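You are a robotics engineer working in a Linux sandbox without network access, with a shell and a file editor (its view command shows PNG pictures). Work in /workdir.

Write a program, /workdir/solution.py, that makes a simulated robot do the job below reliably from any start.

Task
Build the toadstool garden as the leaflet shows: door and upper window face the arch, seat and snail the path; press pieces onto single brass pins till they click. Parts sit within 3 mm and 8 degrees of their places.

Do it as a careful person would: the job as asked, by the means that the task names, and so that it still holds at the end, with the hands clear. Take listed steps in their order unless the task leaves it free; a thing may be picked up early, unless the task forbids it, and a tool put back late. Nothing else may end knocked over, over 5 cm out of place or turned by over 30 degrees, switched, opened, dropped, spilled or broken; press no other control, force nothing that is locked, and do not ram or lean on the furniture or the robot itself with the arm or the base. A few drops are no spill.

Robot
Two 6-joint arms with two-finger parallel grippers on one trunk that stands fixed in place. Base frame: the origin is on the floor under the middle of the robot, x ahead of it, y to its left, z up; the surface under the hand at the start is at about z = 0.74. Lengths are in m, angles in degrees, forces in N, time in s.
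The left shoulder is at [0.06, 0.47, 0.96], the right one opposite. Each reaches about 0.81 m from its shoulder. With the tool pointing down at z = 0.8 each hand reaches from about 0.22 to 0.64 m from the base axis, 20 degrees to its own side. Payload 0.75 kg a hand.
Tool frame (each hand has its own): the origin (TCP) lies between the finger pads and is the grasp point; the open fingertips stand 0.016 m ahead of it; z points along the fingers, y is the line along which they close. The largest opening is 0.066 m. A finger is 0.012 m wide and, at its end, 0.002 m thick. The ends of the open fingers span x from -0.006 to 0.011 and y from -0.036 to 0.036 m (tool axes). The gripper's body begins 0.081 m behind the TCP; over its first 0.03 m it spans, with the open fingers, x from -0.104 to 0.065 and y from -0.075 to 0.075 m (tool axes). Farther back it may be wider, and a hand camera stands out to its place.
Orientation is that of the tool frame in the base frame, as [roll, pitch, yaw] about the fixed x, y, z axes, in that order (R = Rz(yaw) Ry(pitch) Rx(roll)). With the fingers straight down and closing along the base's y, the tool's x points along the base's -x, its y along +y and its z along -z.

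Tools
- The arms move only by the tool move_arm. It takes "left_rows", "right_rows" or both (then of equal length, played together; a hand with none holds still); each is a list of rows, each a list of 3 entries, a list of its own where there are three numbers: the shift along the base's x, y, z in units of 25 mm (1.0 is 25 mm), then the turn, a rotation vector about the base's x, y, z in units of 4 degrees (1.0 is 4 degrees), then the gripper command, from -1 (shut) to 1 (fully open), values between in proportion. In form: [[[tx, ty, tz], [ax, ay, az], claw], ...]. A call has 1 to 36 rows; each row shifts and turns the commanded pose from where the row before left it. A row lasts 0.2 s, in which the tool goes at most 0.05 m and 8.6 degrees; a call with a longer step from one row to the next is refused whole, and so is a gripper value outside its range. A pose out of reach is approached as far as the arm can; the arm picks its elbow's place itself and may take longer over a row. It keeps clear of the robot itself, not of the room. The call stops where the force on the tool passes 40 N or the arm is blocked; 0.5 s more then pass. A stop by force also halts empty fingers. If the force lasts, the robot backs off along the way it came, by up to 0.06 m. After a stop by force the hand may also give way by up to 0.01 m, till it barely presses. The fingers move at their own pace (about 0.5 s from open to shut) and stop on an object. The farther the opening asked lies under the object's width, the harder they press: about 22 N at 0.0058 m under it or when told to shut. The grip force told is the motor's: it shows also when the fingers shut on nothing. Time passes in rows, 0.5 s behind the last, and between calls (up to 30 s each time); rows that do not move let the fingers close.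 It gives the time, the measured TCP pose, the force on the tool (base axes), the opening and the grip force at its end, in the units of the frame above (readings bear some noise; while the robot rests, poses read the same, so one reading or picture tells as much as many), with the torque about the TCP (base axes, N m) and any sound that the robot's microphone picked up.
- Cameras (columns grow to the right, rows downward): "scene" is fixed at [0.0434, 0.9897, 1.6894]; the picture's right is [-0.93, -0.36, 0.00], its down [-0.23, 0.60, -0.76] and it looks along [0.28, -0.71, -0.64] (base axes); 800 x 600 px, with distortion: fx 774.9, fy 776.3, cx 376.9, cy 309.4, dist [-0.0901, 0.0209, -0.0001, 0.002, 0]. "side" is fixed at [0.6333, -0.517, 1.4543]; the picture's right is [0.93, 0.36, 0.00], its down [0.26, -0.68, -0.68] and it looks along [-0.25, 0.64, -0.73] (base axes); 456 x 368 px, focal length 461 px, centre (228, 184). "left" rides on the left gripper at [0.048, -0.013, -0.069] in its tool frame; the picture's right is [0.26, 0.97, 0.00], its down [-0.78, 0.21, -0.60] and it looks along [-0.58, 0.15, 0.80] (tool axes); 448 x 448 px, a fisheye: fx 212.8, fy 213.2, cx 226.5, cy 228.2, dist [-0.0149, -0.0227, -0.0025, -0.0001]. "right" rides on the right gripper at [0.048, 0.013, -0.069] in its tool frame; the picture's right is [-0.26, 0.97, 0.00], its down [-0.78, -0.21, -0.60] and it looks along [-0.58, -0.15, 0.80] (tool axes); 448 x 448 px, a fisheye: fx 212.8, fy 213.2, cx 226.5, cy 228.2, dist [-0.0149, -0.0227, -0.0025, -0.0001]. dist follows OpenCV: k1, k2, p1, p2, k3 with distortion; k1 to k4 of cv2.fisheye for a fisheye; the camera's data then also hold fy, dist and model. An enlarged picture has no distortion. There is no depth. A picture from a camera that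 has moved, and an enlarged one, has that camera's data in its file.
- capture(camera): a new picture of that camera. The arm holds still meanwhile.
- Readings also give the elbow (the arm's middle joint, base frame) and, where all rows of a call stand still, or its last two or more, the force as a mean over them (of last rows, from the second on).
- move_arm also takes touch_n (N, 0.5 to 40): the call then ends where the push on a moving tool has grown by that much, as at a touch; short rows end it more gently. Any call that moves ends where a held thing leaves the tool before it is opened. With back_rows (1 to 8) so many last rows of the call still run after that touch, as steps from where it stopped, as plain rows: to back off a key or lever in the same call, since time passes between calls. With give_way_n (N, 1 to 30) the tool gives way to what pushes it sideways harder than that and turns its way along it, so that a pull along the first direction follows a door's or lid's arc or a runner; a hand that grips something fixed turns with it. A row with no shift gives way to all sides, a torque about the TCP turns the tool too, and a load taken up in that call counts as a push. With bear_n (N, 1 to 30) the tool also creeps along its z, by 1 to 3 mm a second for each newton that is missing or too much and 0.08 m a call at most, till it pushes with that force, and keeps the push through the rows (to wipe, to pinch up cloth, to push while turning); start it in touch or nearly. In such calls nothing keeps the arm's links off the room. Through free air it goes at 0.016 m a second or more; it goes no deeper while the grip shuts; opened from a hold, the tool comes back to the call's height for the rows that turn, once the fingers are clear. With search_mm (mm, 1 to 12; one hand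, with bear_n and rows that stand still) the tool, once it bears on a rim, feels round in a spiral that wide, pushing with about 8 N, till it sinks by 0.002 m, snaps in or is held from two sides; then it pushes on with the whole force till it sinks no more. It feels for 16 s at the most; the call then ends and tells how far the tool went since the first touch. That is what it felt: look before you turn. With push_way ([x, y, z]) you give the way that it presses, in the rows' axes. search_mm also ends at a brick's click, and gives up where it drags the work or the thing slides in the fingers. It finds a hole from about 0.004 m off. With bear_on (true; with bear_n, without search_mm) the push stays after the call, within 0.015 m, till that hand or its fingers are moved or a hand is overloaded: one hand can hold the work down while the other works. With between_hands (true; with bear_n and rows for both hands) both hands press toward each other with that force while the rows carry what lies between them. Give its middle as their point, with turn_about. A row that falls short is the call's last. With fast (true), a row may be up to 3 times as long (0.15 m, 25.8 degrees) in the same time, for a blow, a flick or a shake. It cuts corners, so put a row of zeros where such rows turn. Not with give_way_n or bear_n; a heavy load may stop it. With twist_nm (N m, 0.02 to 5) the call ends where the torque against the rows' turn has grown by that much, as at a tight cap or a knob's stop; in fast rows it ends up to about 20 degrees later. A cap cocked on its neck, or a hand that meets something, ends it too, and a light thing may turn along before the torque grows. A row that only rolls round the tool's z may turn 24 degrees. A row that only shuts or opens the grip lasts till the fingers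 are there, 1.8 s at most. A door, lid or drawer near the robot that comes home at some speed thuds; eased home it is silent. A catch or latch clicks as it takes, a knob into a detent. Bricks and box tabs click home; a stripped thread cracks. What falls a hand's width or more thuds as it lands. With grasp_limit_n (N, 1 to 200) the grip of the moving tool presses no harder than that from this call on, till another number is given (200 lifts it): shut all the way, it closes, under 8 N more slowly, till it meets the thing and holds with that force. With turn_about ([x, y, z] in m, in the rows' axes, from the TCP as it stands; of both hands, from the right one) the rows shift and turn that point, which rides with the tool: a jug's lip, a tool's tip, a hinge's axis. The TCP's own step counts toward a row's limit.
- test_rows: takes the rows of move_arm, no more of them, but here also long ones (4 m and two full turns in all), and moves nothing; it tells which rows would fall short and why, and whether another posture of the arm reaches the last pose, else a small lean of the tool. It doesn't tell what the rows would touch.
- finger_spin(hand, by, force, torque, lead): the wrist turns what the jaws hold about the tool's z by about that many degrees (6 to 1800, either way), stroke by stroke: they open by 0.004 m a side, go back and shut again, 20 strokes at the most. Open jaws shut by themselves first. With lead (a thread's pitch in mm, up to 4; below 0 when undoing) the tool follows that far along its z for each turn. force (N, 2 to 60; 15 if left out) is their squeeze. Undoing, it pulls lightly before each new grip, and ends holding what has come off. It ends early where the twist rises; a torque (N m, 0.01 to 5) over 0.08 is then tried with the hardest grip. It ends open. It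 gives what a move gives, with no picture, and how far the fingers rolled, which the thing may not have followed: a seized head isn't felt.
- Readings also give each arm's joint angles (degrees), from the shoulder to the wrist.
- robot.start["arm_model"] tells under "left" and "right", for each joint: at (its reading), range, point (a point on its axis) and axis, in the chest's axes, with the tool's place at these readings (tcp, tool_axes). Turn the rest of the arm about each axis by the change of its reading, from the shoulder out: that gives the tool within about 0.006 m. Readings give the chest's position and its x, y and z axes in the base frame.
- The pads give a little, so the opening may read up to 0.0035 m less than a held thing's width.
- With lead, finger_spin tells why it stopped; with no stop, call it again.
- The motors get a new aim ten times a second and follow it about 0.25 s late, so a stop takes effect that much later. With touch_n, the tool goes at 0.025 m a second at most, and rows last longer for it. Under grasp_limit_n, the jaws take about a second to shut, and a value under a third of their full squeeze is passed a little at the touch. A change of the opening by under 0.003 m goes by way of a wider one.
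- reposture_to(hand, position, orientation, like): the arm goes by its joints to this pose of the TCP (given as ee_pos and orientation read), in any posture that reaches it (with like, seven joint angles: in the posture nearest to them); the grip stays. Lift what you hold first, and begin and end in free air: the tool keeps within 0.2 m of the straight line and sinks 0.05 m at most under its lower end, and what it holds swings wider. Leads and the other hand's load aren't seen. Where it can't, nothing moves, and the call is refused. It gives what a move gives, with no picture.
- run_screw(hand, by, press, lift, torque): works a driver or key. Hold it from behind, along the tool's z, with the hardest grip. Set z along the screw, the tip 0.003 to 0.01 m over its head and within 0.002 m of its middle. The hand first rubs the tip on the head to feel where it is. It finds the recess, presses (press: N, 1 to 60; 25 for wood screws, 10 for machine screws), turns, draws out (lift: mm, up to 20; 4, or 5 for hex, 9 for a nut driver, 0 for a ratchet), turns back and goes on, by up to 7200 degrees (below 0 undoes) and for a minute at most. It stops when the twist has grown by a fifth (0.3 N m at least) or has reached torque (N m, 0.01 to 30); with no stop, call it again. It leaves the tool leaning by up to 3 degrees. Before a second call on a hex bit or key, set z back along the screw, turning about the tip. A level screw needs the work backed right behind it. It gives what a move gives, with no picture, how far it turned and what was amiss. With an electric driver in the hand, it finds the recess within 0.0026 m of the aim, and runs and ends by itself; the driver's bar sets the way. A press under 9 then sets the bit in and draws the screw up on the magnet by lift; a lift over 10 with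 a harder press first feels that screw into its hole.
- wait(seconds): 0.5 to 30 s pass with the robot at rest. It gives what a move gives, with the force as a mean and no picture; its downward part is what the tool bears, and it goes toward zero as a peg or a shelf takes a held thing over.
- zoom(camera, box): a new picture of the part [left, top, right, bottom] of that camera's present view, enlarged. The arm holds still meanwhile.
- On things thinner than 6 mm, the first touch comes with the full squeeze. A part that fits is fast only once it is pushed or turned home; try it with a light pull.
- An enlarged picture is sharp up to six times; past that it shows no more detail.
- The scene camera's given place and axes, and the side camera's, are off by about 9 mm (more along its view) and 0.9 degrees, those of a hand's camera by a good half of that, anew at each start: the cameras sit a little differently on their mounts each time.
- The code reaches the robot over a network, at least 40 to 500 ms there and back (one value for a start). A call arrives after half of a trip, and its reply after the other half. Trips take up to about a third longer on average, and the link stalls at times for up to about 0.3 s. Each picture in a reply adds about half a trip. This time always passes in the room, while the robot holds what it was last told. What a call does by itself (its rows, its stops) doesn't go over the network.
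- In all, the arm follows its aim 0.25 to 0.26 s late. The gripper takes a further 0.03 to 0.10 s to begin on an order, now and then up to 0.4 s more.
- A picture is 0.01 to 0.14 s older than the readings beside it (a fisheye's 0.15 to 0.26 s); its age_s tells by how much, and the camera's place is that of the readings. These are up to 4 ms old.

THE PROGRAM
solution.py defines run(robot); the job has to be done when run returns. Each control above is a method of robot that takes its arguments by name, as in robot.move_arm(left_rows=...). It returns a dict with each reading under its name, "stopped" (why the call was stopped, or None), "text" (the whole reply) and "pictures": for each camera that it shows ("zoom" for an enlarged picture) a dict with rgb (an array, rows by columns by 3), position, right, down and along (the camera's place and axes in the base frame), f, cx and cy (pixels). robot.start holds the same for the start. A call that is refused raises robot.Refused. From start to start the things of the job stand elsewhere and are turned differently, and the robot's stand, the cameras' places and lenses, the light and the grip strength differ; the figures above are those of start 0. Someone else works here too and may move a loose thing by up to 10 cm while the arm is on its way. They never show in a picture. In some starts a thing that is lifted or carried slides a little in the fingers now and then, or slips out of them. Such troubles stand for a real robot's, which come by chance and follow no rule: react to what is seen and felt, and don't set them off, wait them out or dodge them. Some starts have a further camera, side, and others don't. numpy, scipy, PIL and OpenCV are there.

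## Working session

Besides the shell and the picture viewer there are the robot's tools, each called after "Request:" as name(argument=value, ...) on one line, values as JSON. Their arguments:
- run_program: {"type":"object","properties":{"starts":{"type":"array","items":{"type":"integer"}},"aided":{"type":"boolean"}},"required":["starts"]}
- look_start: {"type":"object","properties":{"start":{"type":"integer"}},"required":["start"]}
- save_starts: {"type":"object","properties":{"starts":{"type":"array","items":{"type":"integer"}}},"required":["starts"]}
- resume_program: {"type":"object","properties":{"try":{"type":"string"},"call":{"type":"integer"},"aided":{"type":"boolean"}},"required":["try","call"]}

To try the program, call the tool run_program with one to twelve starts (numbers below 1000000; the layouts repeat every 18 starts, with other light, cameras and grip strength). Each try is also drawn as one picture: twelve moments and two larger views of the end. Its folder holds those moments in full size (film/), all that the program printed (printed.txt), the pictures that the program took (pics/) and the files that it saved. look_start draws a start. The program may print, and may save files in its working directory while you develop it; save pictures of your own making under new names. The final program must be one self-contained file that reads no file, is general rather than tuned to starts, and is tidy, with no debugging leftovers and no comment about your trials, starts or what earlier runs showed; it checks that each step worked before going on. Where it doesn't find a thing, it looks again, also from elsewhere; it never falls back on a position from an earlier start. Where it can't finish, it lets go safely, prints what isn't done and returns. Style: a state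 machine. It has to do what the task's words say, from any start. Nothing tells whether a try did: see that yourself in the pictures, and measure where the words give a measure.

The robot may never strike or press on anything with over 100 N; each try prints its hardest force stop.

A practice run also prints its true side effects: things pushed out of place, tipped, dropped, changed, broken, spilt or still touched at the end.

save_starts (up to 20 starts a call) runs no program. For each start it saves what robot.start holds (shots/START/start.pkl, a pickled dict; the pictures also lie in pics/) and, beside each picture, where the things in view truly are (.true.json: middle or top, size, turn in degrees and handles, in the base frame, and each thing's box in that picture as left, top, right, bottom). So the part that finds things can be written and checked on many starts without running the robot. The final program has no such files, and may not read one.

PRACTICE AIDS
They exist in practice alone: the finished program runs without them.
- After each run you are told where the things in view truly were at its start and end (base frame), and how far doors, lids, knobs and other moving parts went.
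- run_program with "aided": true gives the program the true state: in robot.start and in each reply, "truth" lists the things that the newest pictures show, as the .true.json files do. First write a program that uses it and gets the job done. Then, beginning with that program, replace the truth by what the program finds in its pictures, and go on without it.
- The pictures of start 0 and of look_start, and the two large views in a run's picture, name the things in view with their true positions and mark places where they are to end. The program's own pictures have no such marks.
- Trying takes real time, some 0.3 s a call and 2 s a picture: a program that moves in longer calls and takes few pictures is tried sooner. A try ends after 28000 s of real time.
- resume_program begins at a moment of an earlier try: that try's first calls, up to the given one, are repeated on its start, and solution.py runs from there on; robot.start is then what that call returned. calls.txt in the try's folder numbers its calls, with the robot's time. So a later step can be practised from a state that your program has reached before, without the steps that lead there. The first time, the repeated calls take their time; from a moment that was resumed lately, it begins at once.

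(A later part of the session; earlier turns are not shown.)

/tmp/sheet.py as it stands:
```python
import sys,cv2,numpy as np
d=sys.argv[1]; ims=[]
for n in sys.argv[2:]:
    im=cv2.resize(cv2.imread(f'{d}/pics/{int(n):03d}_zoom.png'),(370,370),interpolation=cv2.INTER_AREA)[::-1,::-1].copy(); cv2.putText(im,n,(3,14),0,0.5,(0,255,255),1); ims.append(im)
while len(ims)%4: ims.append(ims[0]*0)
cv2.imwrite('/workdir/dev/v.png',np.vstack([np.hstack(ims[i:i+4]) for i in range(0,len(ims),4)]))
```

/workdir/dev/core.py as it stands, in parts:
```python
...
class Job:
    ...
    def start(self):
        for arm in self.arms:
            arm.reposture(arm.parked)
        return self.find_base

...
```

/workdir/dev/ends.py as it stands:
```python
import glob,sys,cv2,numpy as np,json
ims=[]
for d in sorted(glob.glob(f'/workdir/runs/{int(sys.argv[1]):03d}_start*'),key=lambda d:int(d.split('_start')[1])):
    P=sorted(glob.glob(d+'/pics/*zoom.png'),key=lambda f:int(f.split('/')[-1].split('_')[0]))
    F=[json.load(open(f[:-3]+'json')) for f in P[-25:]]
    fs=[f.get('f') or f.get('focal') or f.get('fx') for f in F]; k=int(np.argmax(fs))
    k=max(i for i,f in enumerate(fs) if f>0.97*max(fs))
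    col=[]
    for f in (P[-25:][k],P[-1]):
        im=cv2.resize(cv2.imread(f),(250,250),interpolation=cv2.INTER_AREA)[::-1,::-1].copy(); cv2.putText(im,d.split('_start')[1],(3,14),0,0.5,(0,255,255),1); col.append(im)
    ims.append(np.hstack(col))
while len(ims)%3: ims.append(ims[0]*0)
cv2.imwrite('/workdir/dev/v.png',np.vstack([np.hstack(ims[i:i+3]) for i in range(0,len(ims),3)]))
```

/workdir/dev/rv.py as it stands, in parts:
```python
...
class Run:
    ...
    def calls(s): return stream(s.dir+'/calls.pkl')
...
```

View /workdir/dev/v.png

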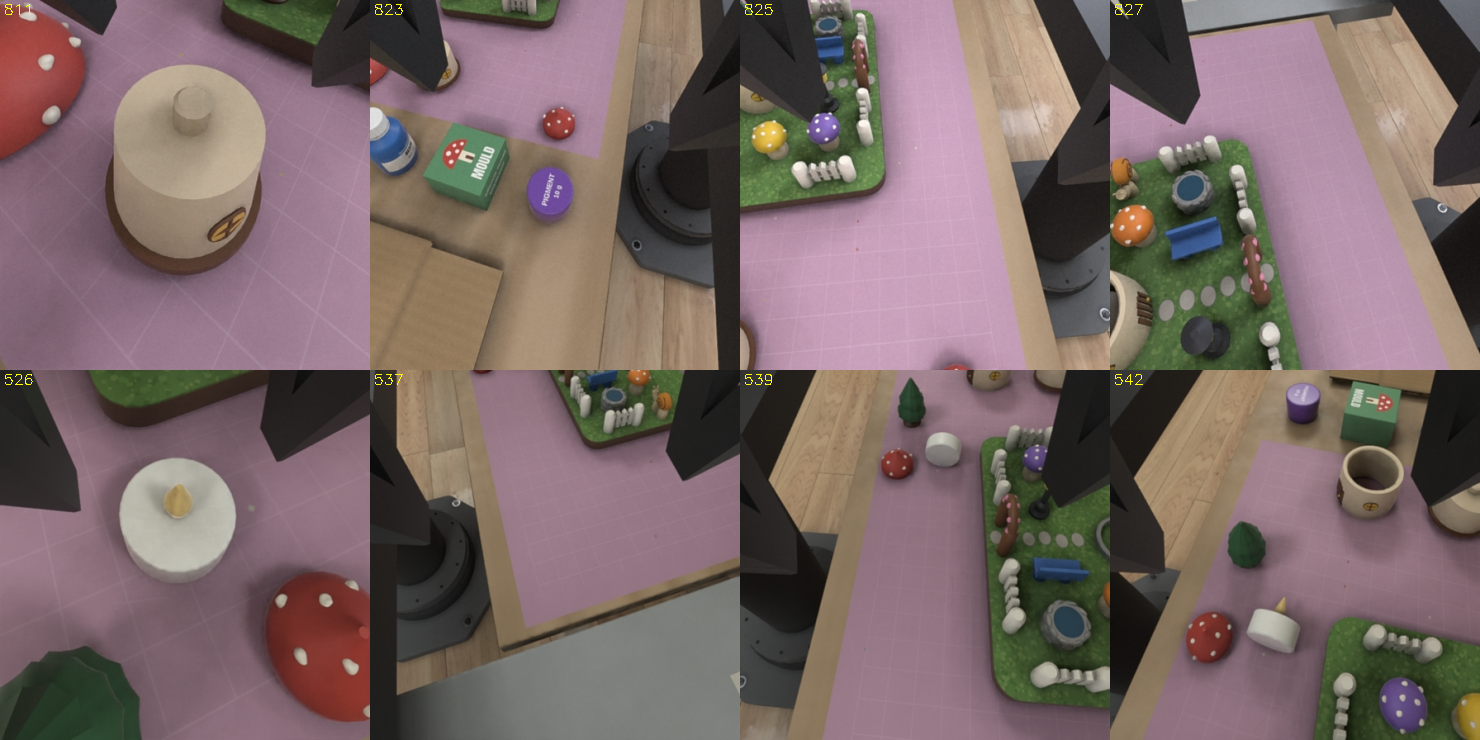

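Request:
run_program(starts=[205,207,208,209,210,211,212,213,214])

```text
start 205: the program ran to its end; ended at 1132 s after 732 calls; force stops 0; side effects: none; picture: runs/053_start205/film.png
truly, at the start (base frame, m): garden base middle [0.482, 0.012, 0.753], turned -90.0 degrees; picket fence middle [0.605, -0.177, 0.755], turned -84.0 degrees; picket fence middle [0.467, -0.247, 0.755], turned 20.0 degrees; picket fence middle [0.605, -0.087, 0.755], turned 75.0 degrees; picket fence middle [0.306, -0.216, 0.755], turned 129.0 degrees; rose arch middle [0.53, -0.147, 0.768], turned -81.0 degrees; blue garden seat middle [0.549, -0.281, 0.755], turned -93.0 degrees; orange snail middle [0.426, -0.14, 0.756], turned -137.0 degrees; battery tea light middle [0.49, 0.208, 0.757], turned 59.0 degrees; lower cottage storey middle [0.344, 0.015, 0.763], turned 16.0 degrees; upper cottage storey middle [0.365, 0.211, 0.767], turned 139.0 degrees; red cottage roof middle [0.603, 0.258, 0.771], turned 4.0 degrees; stone well middle [0.391, -0.205, 0.75], turned -54.0 degrees; tiny yellow toadstool middle [0.344, -0.08, 0.758], turned -178.0 degrees; tiny purple toadstool middle [0.544, -0.223, 0.758], turned -116.0 degrees; tiny orange toadstool middle [0.607, 0.026, 0.758], turned 13.0 degrees
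truly, at the end (base frame, m): garden base middle [0.482, 0.012, 0.753], turned -90.0 degrees; picket fence middle [0.445, 0.118, 0.773], turned 0.0 degrees; picket fence middle [0.446, -0.094, 0.773], turned 0.0 degrees; picket fence middle [0.41, 0.067, 0.773], turned 90.0 degrees; picket fence middle [0.41, -0.043, 0.773], turned 90.0 degrees; rose arch middle [0.411, 0.012, 0.786], turned -90.0 degrees; blue garden seat middle [0.449, -0.021, 0.773], turned 179.0 degrees; orange snail middle [0.498, -0.084, 0.774], turned -90.0 degrees; battery tea light middle [0.514, 0.012, 0.775], turned 17.0 degrees; lower cottage storey middle [0.513, 0.012, 0.781], turned -90.0 degrees; upper cottage storey middle [0.513, 0.012, 0.824], turned -90.0 degrees; red cottage roof middle [0.513, 0.012, 0.872], turned -44.0 degrees; stone well middle [0.448, -0.061, 0.768], turned -6.0 degrees; tiny yellow toadstool middle [0.492, 0.084, 0.776], turned -143.0 degrees; tiny purple toadstool middle [0.446, 0.082, 0.776], turned -92.0 degrees; tiny orange toadstool middle [0.49, -0.043, 0.776], turned 102.0 degrees
the garden is built

start 207: the program ran to its end; ended at 1233 s after 900 calls; force stops 0; side effects: none; picture: runs/053_start207/film.png
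truly, at the start (base frame, m): garden base middle [0.487, 0.029, 0.753], turned -91.0 degrees; picket fence middle [0.636, -0.174, 0.755], turned 133.0 degrees; picket fence middle [0.666, -0.268, 0.755], turned -4.0 degrees; picket fence middle [0.572, -0.173, 0.755], turned 78.0 degrees; picket fence middle [0.295, -0.042, 0.755], turned -167.0 degrees; rose arch middle [0.52, -0.203, 0.768], turned -97.0 degrees; blue garden seat middle [0.317, -0.089, 0.755], turned 160.0 degrees; orange snail middle [0.352, -0.029, 0.756], turned 7.0 degrees; battery tea light middle [0.311, 0.178, 0.757], turned -77.0 degrees; lower cottage storey middle [0.392, 0.223, 0.763], turned -172.0 degrees; upper cottage storey middle [0.648, 0.039, 0.767], turned -15.0 degrees; red cottage roof middle [0.603, 0.245, 0.771], turned 165.0 degrees; stone well middle [0.433, -0.233, 0.75], turned -1.0 degrees; tiny yellow toadstool middle [0.404, -0.18, 0.758], turned -163.0 degrees; tiny purple toadstool middle [0.355, -0.261, 0.758], turned -136.0 degrees; tiny orange toadstool middle [0.282, 0.115, 0.758], turned 80.0 degrees
truly, at the end (base frame, m): garden base middle [0.487, 0.029, 0.753], turned -91.0 degrees; picket fence middle [0.452, 0.136, 0.773], turned 0.0 degrees; picket fence middle [0.415, -0.025, 0.773], turned 89.0 degrees; picket fence middle [0.45, -0.076, 0.773], turned -1.0 degrees; picket fence middle [0.417, 0.085, 0.773], turned 89.0 degrees; rose arch middle [0.416, 0.03, 0.786], turned -91.0 degrees; blue garden seat middle [0.454, -0.004, 0.773], turned 179.0 degrees; orange snail middle [0.503, -0.067, 0.774], turned -91.0 degrees; battery tea light middle [0.519, 0.029, 0.775], turned -3.0 degrees; lower cottage storey middle [0.518, 0.029, 0.781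], turned -91.0 degrees; upper cottage storey middle [0.519, 0.029, 0.824], turned -92.0 degrees; red cottage roof middle [0.519, 0.029, 0.872], turned 122.0 degrees; stone well middle [0.452, -0.043, 0.768], turned 9.0 degrees; tiny yellow toadstool middle [0.498, 0.101, 0.776], turned -116.0 degrees; tiny purple toadstool middle [0.452, 0.1, 0.776], turned 168.0 degrees; tiny orange toadstool middle [0.495, -0.026, 0.776], turned -152.0 degrees
trouble: the lower storey is not where it was
the garden is built

start 208: the program ran to its end; ended at 939 s after 738 calls; force stops 0; side effects: none; picture: runs/053_start208/film.png
truly, at the start (base frame, m): garden base middle [0.482, -0.088, 0.753], turned -90.0 degrees; picket fence middle [0.509, -0.318, 0.755], turned -105.0 degrees; picket fence middle [0.423, -0.258, 0.755], turned 13.0 degrees; picket fence middle [0.32, -0.272, 0.755], turned -53.0 degrees; picket fence middle [0.605, -0.162, 0.755], turned 128.0 degrees; rose arch middle [0.546, -0.304, 0.768], turned -91.0 degrees; blue garden seat middle [0.594, -0.345, 0.755], turned 129.0 degrees; orange snail middle [0.292, -0.003, 0.756], turned 14.0 degrees; battery tea light middle [0.326, -0.069, 0.757], turned 159.0 degrees; lower cottage storey middle [0.389, 0.119, 0.763], turned -83.0 degrees; upper cottage storey middle [0.482, 0.116, 0.767], turned -98.0 degrees; red cottage roof middle [0.587, 0.139, 0.771], turned -88.0 degrees; stone well middle [0.276, 0.054, 0.75], turned 3.0 degrees; tiny yellow toadstool middle [0.274, -0.141, 0.758], turned 120.0 degrees; tiny purple toadstool middle [0.291, -0.198, 0.758], turned 33.0 degrees; tiny orange toadstool middle [0.326, -0.336, 0.758], turned 174.0 degrees
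truly, at the end (base frame, m): garden base middle [0.482, -0.088, 0.753], turned -90.0 degrees; picket fence middle [0.411, -0.143, 0.773], turned -90.0 degrees; picket fence middle [0.445, -0.194, 0.773], turned 0.0 degrees; picket fence middle [0.411, -0.033, 0.773], turned -90.0 degrees; picket fence middle [0.446, 0.018, 0.773], turned 180.0 degrees; rose arch middle [0.411, -0.089, 0.786], turned -90.0 degrees; blue garden seat middle [0.448, -0.121, 0.773], turned -179.0 degrees; orange snail middle [0.499, -0.185, 0.774], turned -91.0 degrees; battery tea light middle [0.514, -0.088, 0.775], turned -175.0 degrees; lower cottage storey middle [0.515, -0.088, 0.781], turned -90.0 degrees; upper cottage storey middle [0.514, -0.088, 0.824], turned -91.0 degrees; red cottage roof middle [0.514, -0.088, 0.872], turned -134.0 degrees; stone well middle [0.448, -0.161, 0.768], turned -54.0 degrees; tiny yellow toadstool middle [0.492, -0.016, 0.776], turned -13.0 degrees; tiny purple toadstool middle [0.446, -0.018, 0.776], turned -67.0 degrees; tiny orange toadstool middle [0.49, -0.143, 0.776], turned 112.0 degrees
the garden is built

start 209: the program ran to its end; ended at 1032 s after 793 calls; force stops 0; side effects: none; picture: runs/053_start209/film.png
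truly, at the start (base frame, m): garden base middle [0.482, 0.112, 0.753], turned -90.0 degrees; picket fence middle [0.583, -0.14, 0.755], turned -18.0 degrees; picket fence middle [0.6, 0.216, 0.755], turned -100.0 degrees; picket fence middle [0.488, -0.123, 0.755], turned 110.0 degrees; picket fence middle [0.638, 0.105, 0.755], turned 90.0 degrees; rose arch middle [0.557, -0.075, 0.768], turned -79.0 degrees; blue garden seat middle [0.653, -0.074, 0.755], turned -179.0 degrees; orange snail middle [0.438, -0.055, 0.756], turned 91.0 degrees; battery tea light middle [0.286, 0.133, 0.757], turned -168.0 degrees; lower cottage storey middle [0.412, 0.32, 0.763], turned -73.0 degrees; upper cottage storey middle [0.533, 0.307, 0.767], turned -98.0 degrees; red cottage roof middle [0.653, 0.315, 0.771], turned -86.0 degrees; stone well middle [0.289, 0.06, 0.75], turned 59.0 degrees; tiny yellow toadstool middle [0.308, -0.042, 0.758], turned 88.0 degrees; tiny purple toadstool middle [0.363, 0.065, 0.758], turned 83.0 degrees; tiny orange toadstool middle [0.297, 0.202, 0.758], turned -56.0 degrees
truly, at the end (base frame, m): garden base middle [0.482, 0.112, 0.753], turned -90.0 degrees; picket fence middle [0.446, 0.218, 0.773], turned 180.0 degrees; picket fence middle [0.411, 0.057, 0.773], turned -90.0 degrees; picket fence middle [0.446, 0.006, 0.773], turned 0.0 degrees; picket fence middle [0.411, 0.167, 0.773], turned 90.0 degrees; rose arch middle [0.411, 0.113, 0.786], turned -91.0 degrees; blue garden seat middle [0.449, 0.08, 0.773], turned 179.0 degrees; orange snail middle [0.499, 0.016, 0.774], turned -90.0 degrees; battery tea light middle [0.513, 0.112, 0.775], turned -47.0 degrees; lower cottage storey middle [0.514, 0.111, 0.781], turned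 -89.0 degrees; upper cottage storey middle [0.514, 0.112, 0.824], turned -89.0 degrees; red cottage roof middle [0.514, 0.112, 0.872], turned -116.0 degrees; stone well middle [0.448, 0.039, 0.768], turned 128.0 degrees; tiny yellow toadstool middle [0.492, 0.184, 0.776], turned -164.0 degrees; tiny purple toadstool middle [0.446, 0.182, 0.776], turned 72.0 degrees; tiny orange toadstool middle [0.49, 0.057, 0.776], turned 32.0 degrees
trouble: the small cap is not where it was
the garden is built

start 210: the program ran to its end; ended at 1230 s after 809 calls; force stops 0; side effects: none; picture: runs/053_start210/film.png
truly, at the start (base frame, m): garden base middle [0.512, -0.039, 0.753], turned -86.0 degrees; picket fence middle [0.687, -0.158, 0.755], turned 135.0 degrees; picket fence middle [0.519, -0.221, 0.755], turned -40.0 degrees; picket fence middle [0.57, -0.284, 0.755], turned -33.0 degrees; picket fence middle [0.355, -0.192, 0.755], turned -116.0 degrees; rose arch middle [0.569, -0.214, 0.768], turned -82.0 degrees; blue garden seat middle [0.421, -0.29, 0.755], turned -148.0 degrees; orange snail middle [0.343, -0.271, 0.756], turned 111.0 degrees; battery tea light middle [0.425, 0.218, 0.757], turned -106.0 degrees; lower cottage storey middle [0.44, 0.142, 0.763], turned -81.0 degrees; upper cottage storey middle [0.539, 0.192, 0.767], turned -115.0 degrees; red cottage roof middle [0.643, 0.173, 0.771], turned -85.0 degrees; stone well middle [0.343, -0.117, 0.75], turned -141.0 degrees; tiny yellow toadstool middle [0.618, -0.207, 0.758], turned -145.0 degrees; tiny purple toadstool middle [0.416, -0.222, 0.758], turned -105.0 degrees; tiny orange toadstool middle [0.664, -0.049, 0.758], turned 140.0 degrees
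truly, at the end (base frame, m): garden base middle [0.511, -0.04, 0.753], turned -86.0 degrees; picket fence middle [0.467, 0.064, 0.773], turned -175.0 degrees; picket fence middle [0.445, -0.099, 0.773], turned 94.0 degrees; picket fence middle [0.437, 0.01, 0.773], turned 95.0 degrees; picket fence middle [0.483, -0.148, 0.773], turned -176.0 degrees; rose arch middle [0.441, -0.045, 0.786], turned -87.0 degrees; blue garden seat middle [0.48, -0.075, 0.773], turned -176.0 degrees; orange snail middle [0.536, -0.134, 0.774], turned -86.0 degrees; battery tea light middle [0.543, -0.036, 0.775], turned -138.0 degrees; lower cottage storey middle [0.543, -0.037, 0.781], turned -86.0 degrees; upper cottage storey middle [0.542, -0.036, 0.824], turned -85.0 degrees; red cottage roof middle [0.542, -0.036, 0.872], turned -124.0 degrees; stone well middle [0.483, -0.115, 0.768], turned -94.0 degrees; tiny yellow toadstool middle [0.516, 0.033, 0.776], turned -126.0 degrees; tiny purple toadstool middle [0.47, 0.028, 0.776], turned 5.0 degrees; tiny orange toadstool middle [0.523, -0.094, 0.776], turned -152.0 degrees
the garden is built

start 211: the program ran to its end; ended at 1054 s after 814 calls; force stops 0; side effects: none; picture: runs/053_start211/film.png
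truly, at the start (base frame, m): garden base middle [0.479, -0.103, 0.753], turned -90.0 degrees; picket fence middle [0.516, -0.335, 0.755], turned -52.0 degrees; picket fence middle [0.355, -0.292, 0.755], turned -130.0 degrees; picket fence middle [0.621, -0.01, 0.755], turned 50.0 degrees; picket fence middle [0.623, -0.151, 0.755], turned 107.0 degrees; rose arch middle [0.616, -0.267, 0.768], turned -106.0 degrees; blue garden seat middle [0.756, -0.343, 0.755], turned -6.0 degrees; orange snail middle [0.61, -0.354, 0.756], turned -20.0 degrees; battery tea light middle [0.338, 0.018, 0.757], turned 7.0 degrees; lower cottage storey middle [0.405, 0.097, 0.763], turned -75.0 degrees; upper cottage storey middle [0.485, 0.142, 0.767], turned -110.0 degrees; red cottage roof middle [0.582, 0.112, 0.771], turned -90.0 degrees; stone well middle [0.298, -0.333, 0.75], turned 117.0 degrees; tiny yellow toadstool middle [0.278, -0.054, 0.758], turned -95.0 degrees; tiny purple toadstool middle [0.462, -0.305, 0.758], turned -178.0 degrees; tiny orange toadstool middle [0.278, -0.147, 0.758], turned -57.0 degrees
truly, at the end (base frame, m): garden base middle [0.479, -0.103, 0.753], turned -90.0 degrees; picket fence middle [0.407, -0.158, 0.773], turned 90.0 degrees; picket fence middle [0.443, -0.21, 0.773], turned 180.0 degrees; picket fence middle [0.443, 0.003, 0.773], turned 0.0 degrees; picket fence middle [0.408, -0.048, 0.773], turned 89.0 degrees; rose arch middle [0.408, -0.103, 0.786], turned -91.0 degrees; blue garden seat middle [0.445, -0.137, 0.773], turned -180.0 degrees; orange snail middle [0.495, -0.2, 0.774], turned -90.0 degrees; battery tea light middle [0.512, -0.104, 0.775], turned -6.0 degrees; lower cottage storey middle [0.511, -0.102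, 0.781], turned -90.0 degrees; upper cottage storey middle [0.511, -0.102, 0.824], turned -88.0 degrees; red cottage roof middle [0.511, -0.102, 0.872], turned -130.0 degrees; stone well middle [0.445, -0.176, 0.768], turned 178.0 degrees; tiny yellow toadstool middle [0.489, -0.031, 0.776], turned -158.0 degrees; tiny purple toadstool middle [0.443, -0.033, 0.776], turned -120.0 degrees; tiny orange toadstool middle [0.487, -0.158, 0.776], turned 109.0 degrees
the garden is built

start 212: the program ran to its end; ended at 1188 s after 919 calls; force stops 0; side effects: none; picture: runs/053_start212/film.png
truly, at the start (base frame, m): garden base middle [0.482, -0.088, 0.753], turned -90.0 degrees; picket fence middle [0.309, -0.157, 0.755], turned 32.0 degrees; picket fence middle [0.291, -0.359, 0.755], turned -83.0 degrees; picket fence middle [0.327, -0.225, 0.755], turned 164.0 degrees; picket fence middle [0.576, -0.327, 0.755], turned 103.0 degrees; rose arch middle [0.52, -0.254, 0.768], turned -53.0 degrees; blue garden seat middle [0.448, -0.258, 0.755], turned 83.0 degrees; orange snail middle [0.621, -0.096, 0.756], turned -125.0 degrees; battery tea light middle [0.373, -0.292, 0.757], turned -99.0 degrees; lower cottage storey middle [0.318, 0.158, 0.763], turned 153.0 degrees; upper cottage storey middle [0.468, 0.104, 0.767], turned -108.0 degrees; red cottage roof middle [0.619, 0.131, 0.771], turned -90.0 degrees; stone well middle [0.628, -0.148, 0.75], turned 74.0 degrees; tiny yellow toadstool middle [0.607, -0.233, 0.758], turned -94.0 degrees; tiny purple toadstool middle [0.296, -0.105, 0.758], turned -156.0 degrees; tiny orange toadstool middle [0.289, -0.299, 0.758], turned 145.0 degrees
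truly, at the end (base frame, m): garden base middle [0.482, -0.088, 0.753], turned -90.0 degrees; picket fence middle [0.411, -0.143, 0.773], turned 90.0 degrees; picket fence middle [0.446, 0.018, 0.773], turned -180.0 degrees; picket fence middle [0.446, -0.194, 0.773], turned -180.0 degrees; picket fence middle [0.411, -0.033, 0.773], turned 90.0 degrees; rose arch middle [0.411, -0.088, 0.786], turned 90.0 degrees; blue garden seat middle [0.449, -0.121, 0.773], turned -180.0 degrees; orange snail middle [0.499, -0.184, 0.774], turned -90.0 degrees; battery tea light middle [0.515, -0.087, 0.775], turned -141.0 degrees; lower cottage storey middle [0.514, -0.087, 0.781], turned -92.0 degrees; upper cottage storey middle [0.514, -0.088, 0.824], turned -90.0 degrees; red cottage roof middle [0.514, -0.088, 0.872], turned -132.0 degrees; stone well middle [0.448, -0.161, 0.768], turned -62.0 degrees; tiny yellow toadstool middle [0.492, -0.016, 0.776], turned -86.0 degrees; tiny purple toadstool middle [0.446, -0.018, 0.776], turned -126.0 degrees; tiny orange toadstool middle [0.49, -0.143, 0.776], turned 85.0 degrees
trouble: the tree does not go into its place
the garden is built

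start 213: the program ran to its end; ended at 1059 s after 784 calls; force stops 0; side effects: none; picture: runs/053_start213/film.png
truly, at the start (base frame, m): garden base middle [0.479, 0.022, 0.753], turned -91.0 degrees; picket fence middle [0.575, -0.24, 0.755], turned 113.0 degrees; picket fence middle [0.62, -0.138, 0.755], turned -90.0 degrees; picket fence middle [0.341, 0.011, 0.755], turned 44.0 degrees; picket fence middle [0.295, -0.126, 0.755], turned 90.0 degrees; rose arch middle [0.513, -0.151, 0.768], turned -78.0 degrees; blue garden seat middle [0.334, -0.151, 0.755], turned -69.0 degrees; orange snail middle [0.433, -0.138, 0.756], turned -174.0 degrees; battery tea light middle [0.322, 0.169, 0.757], turned -87.0 degrees; lower cottage storey middle [0.407, 0.197, 0.763], turned -75.0 degrees; upper cottage storey middle [0.474, 0.274, 0.767], turned -101.0 degrees; red cottage roof middle [0.626, 0.228, 0.771], turned -87.0 degrees; stone well middle [0.525, -0.228, 0.75], turned 145.0 degrees; tiny yellow toadstool middle [0.646, -0.199, 0.758], turned 83.0 degrees; tiny purple toadstool middle [0.578, -0.156, 0.758], turned -84.0 degrees; tiny orange toadstool middle [0.424, -0.193, 0.758], turned 169.0 degrees
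truly, at the end (base frame, m): garden base middle [0.479, 0.022, 0.753], turned -91.0 degrees; picket fence middle [0.408, 0.078, 0.773], turned 89.0 degrees; picket fence middle [0.443, 0.128, 0.773], turned 0.0 degrees; picket fence middle [0.442, -0.084, 0.773], turned -1.0 degrees; picket fence middle [0.407, -0.032, 0.773], turned -91.0 degrees; rose arch middle [0.408, 0.022, 0.786], turned -92.0 degrees; blue garden seat middle [0.445, -0.011, 0.773], turned 179.0 degrees; orange snail middle [0.495, -0.075, 0.774], turned -91.0 degrees; battery tea light middle [0.511, 0.021, 0.775], turned -144.0 degrees; lower cottage storey middle [0.51, 0.022, 0.781], turned -91.0 degrees; upper cottage storey middle [0.509, 0.022, 0.824], turned -89.0 degrees; red cottage roof middle [0.509, 0.022, 0.872], turned -103.0 degrees; stone well middle [0.444, -0.051, 0.768], turned -150.0 degrees; tiny yellow toadstool middle [0.489, 0.094, 0.776], turned 82.0 degrees; tiny purple toadstool middle [0.443, 0.092, 0.776], turned -114.0 degrees; tiny orange toadstool middle [0.486, -0.033, 0.776], turned 167.0 degrees
the garden is built

start 214: the program ran to its end; ended at 1259 s after 896 calls; force stops 0; side effects: none; picture: runs/053_start214/film.png
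truly, at the start (base frame, m): garden base middle [0.491, 0.017, 0.753], turned -90.0 degrees; picket fence middle [0.332, -0.107, 0.755], turned 147.0 degrees; picket fence middle [0.344, -0.178, 0.755], turned 60.0 degrees; picket fence middle [0.266, -0.149, 0.755], turned 102.0 degrees; picket fence middle [0.692, -0.231, 0.755], turned 81.0 degrees; rose arch middle [0.54, -0.154, 0.768], turned -57.0 degrees; blue garden seat middle [0.626, 0.117, 0.755], turned -65.0 degrees; orange snail middle [0.439, -0.217, 0.756], turned 94.0 degrees; battery tea light middle [0.356, 0.109, 0.757], turned 70.0 degrees; lower cottage storey middle [0.405, 0.212, 0.763], turned -77.0 degrees; upper cottage storey middle [0.485, 0.242, 0.767], turned -110.0 degrees; red cottage roof middle [0.589, 0.236, 0.771], turned -88.0 degrees; stone well middle [0.642, -0.1, 0.75], turned 138.0 degrees; tiny yellow toadstool middle [0.412, -0.15, 0.758], turned -176.0 degrees; tiny purple toadstool middle [0.372, -0.252, 0.758], turned 11.0 degrees; tiny orange toadstool middle [0.591, -0.183, 0.758], turned 101.0 degrees
truly, at the end (base frame, m): garden base middle [0.491, 0.017, 0.753], turned -90.0 degrees; picket fence middle [0.42, -0.038, 0.773], turned -89.0 degrees; picket fence middle [0.455, -0.089, 0.773], turned 0.0 degrees; picket fence middle [0.419, 0.072, 0.773], turned 90.0 degrees; picket fence middle [0.454, 0.124, 0.773], turned 0.0 degrees; rose arch middle [0.42, 0.017, 0.786], turned -91.0 degrees; blue garden seat middle [0.458, -0.016, 0.773], turned -180.0 degrees; orange snail middle [0.508, -0.079, 0.774], turned -88.0 degrees; battery tea light middle [0.523, 0.017, 0.775], turned 110.0 degrees; lower cottage storey middle [0.522, 0.018, 0.781],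 turned -90.0 degrees; upper cottage storey middle [0.522, 0.018, 0.824], turned -90.0 degrees; red cottage roof middle [0.522, 0.018, 0.872], turned -132.0 degrees; stone well middle [0.457, -0.056, 0.768], turned -118.0 degrees; tiny yellow toadstool middle [0.5, 0.089, 0.776], turned 103.0 degrees; tiny purple toadstool middle [0.454, 0.087, 0.776], turned -51.0 degrees; tiny orange toadstool middle [0.499, -0.038, 0.776], turned 76.0 degrees
the garden is built
```

```bash
cd /workdir && python dev/ends.py 053; python - <<'E'
import re,glob
for s in (212,):
    L=[l.split() for l in open(f'/workdir/runs/053_start{s}/calls.txt')]
    t=''.join('z' if l[3]=='zoom' else 'm' for l in L)
    P=sorted(int(f.split('/')[-1].split('_')[0]) for f in glob.glob(f'/workdir/runs/053_start{s}/pics/*zoom.png'))
    for m in re.finditer(r'(m{1,2}z){9,}',t):
        k=t[:m.start()].count('z'); print(s,m.start()+1,m.end(),P[max(k-12,0):k+3])
E
```

```text
212 2 92 [5, 9, 11]
212 664 684 [593, 597, 608, 610, 622, 634, 662, 664, 665, 667, 684, 703, 715, 717, 719]
212 686 706 [684, 703, 715, 717, 719, 721, 723, 725, 727, 729, 731, 733, 737, 739, 741]
```

View /workdir/dev/v.png

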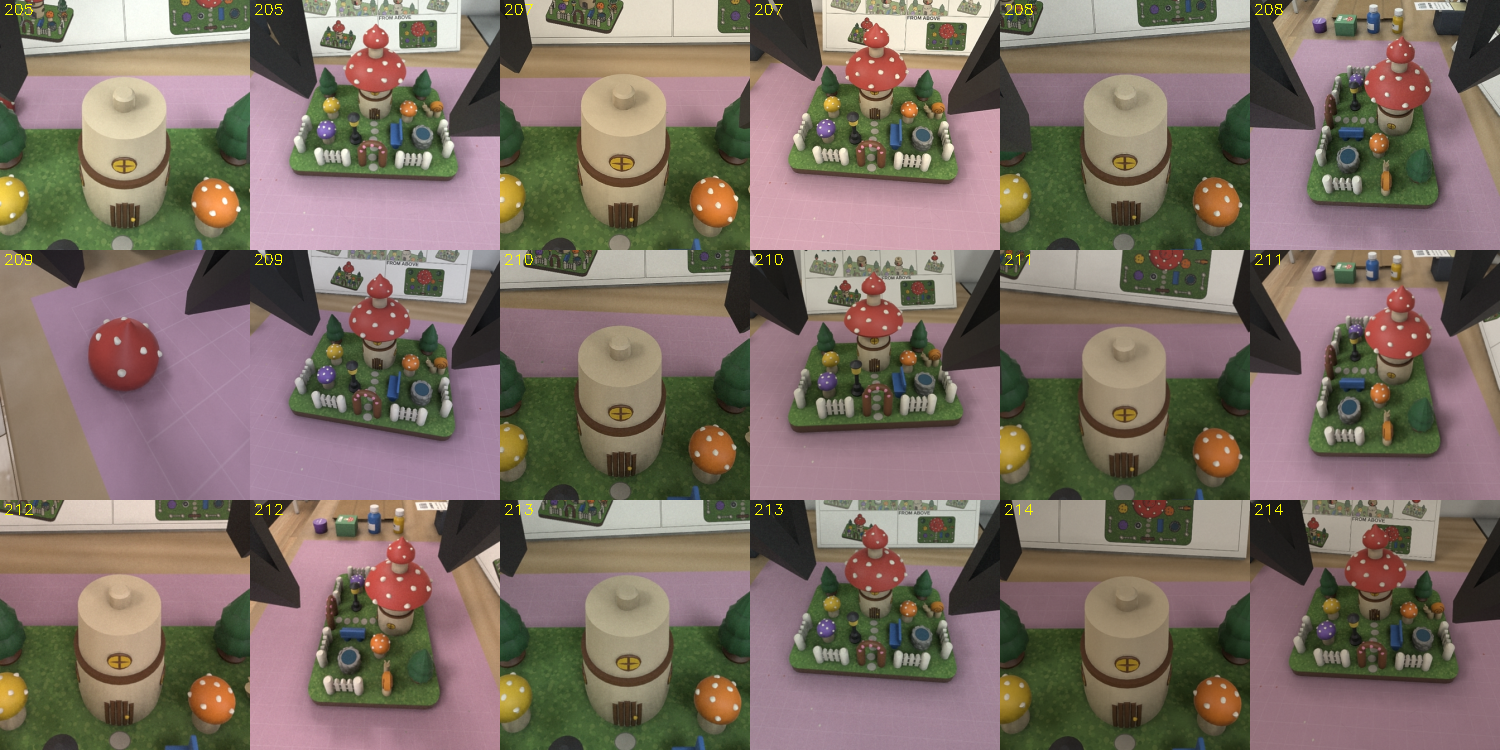

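```bash
cd /workdir && L=$(ls runs/053_start212/pics | grep zoom.png | tail -2 | cut -d_ -f1 | tr '\n' ' '); python /tmp/sheet.py runs/053_start212 597 608 610 622 634 662 664 665 667 684 $L; sed -n 556,625p runs/053_start212/calls.txt | awk '{printf "%s:%s%s ", $1, $2, substr($4,1,1)}'
```

```text
556:743.2m 557:744.0m 558:744.8m 559:745.8m 560:747.1m 561:751.5m 562:751.6z 563:754.1m 564:754.2z 565:756.0m 566:756.8m 567:757.6m 568:758.5m 569:759.4m 570:760.2m 571:761.1m 572:761.9m 573:762.7m 574:764.7m 575:765.7m 576:765.8z 577:767.5m 578:768.3m 579:769.1m 580:770.0m 581:770.8m 582:771.6m 583:772.6m 584:773.4m 585:775.2m 586:776.2m 587:776.3z 588:778.3m 589:779.1m 590:779.9m 591:780.7m 592:781.6m 593:782.4m 594:783.2m 595:784.0m 596:784.8m 597:785.6m 598:786.5m 599:787.3m 600:788.2m 601:789.0m 602:790.0m 603:790.8m 604:791.6m 605:792.4m 606:793.2m 607:794.1m 608:794.9m 609:795.7m 610:796.5m 611:797.4m 612:798.3m 613:800.1m 614:801.3m 615:801.4z 616:808.4m 617:808.5z 618:809.6z 619:811.2m 620:811.2z 621:813.2m 622:814.0m 623:814.9m 624:815.7m 625:816.5m 
```

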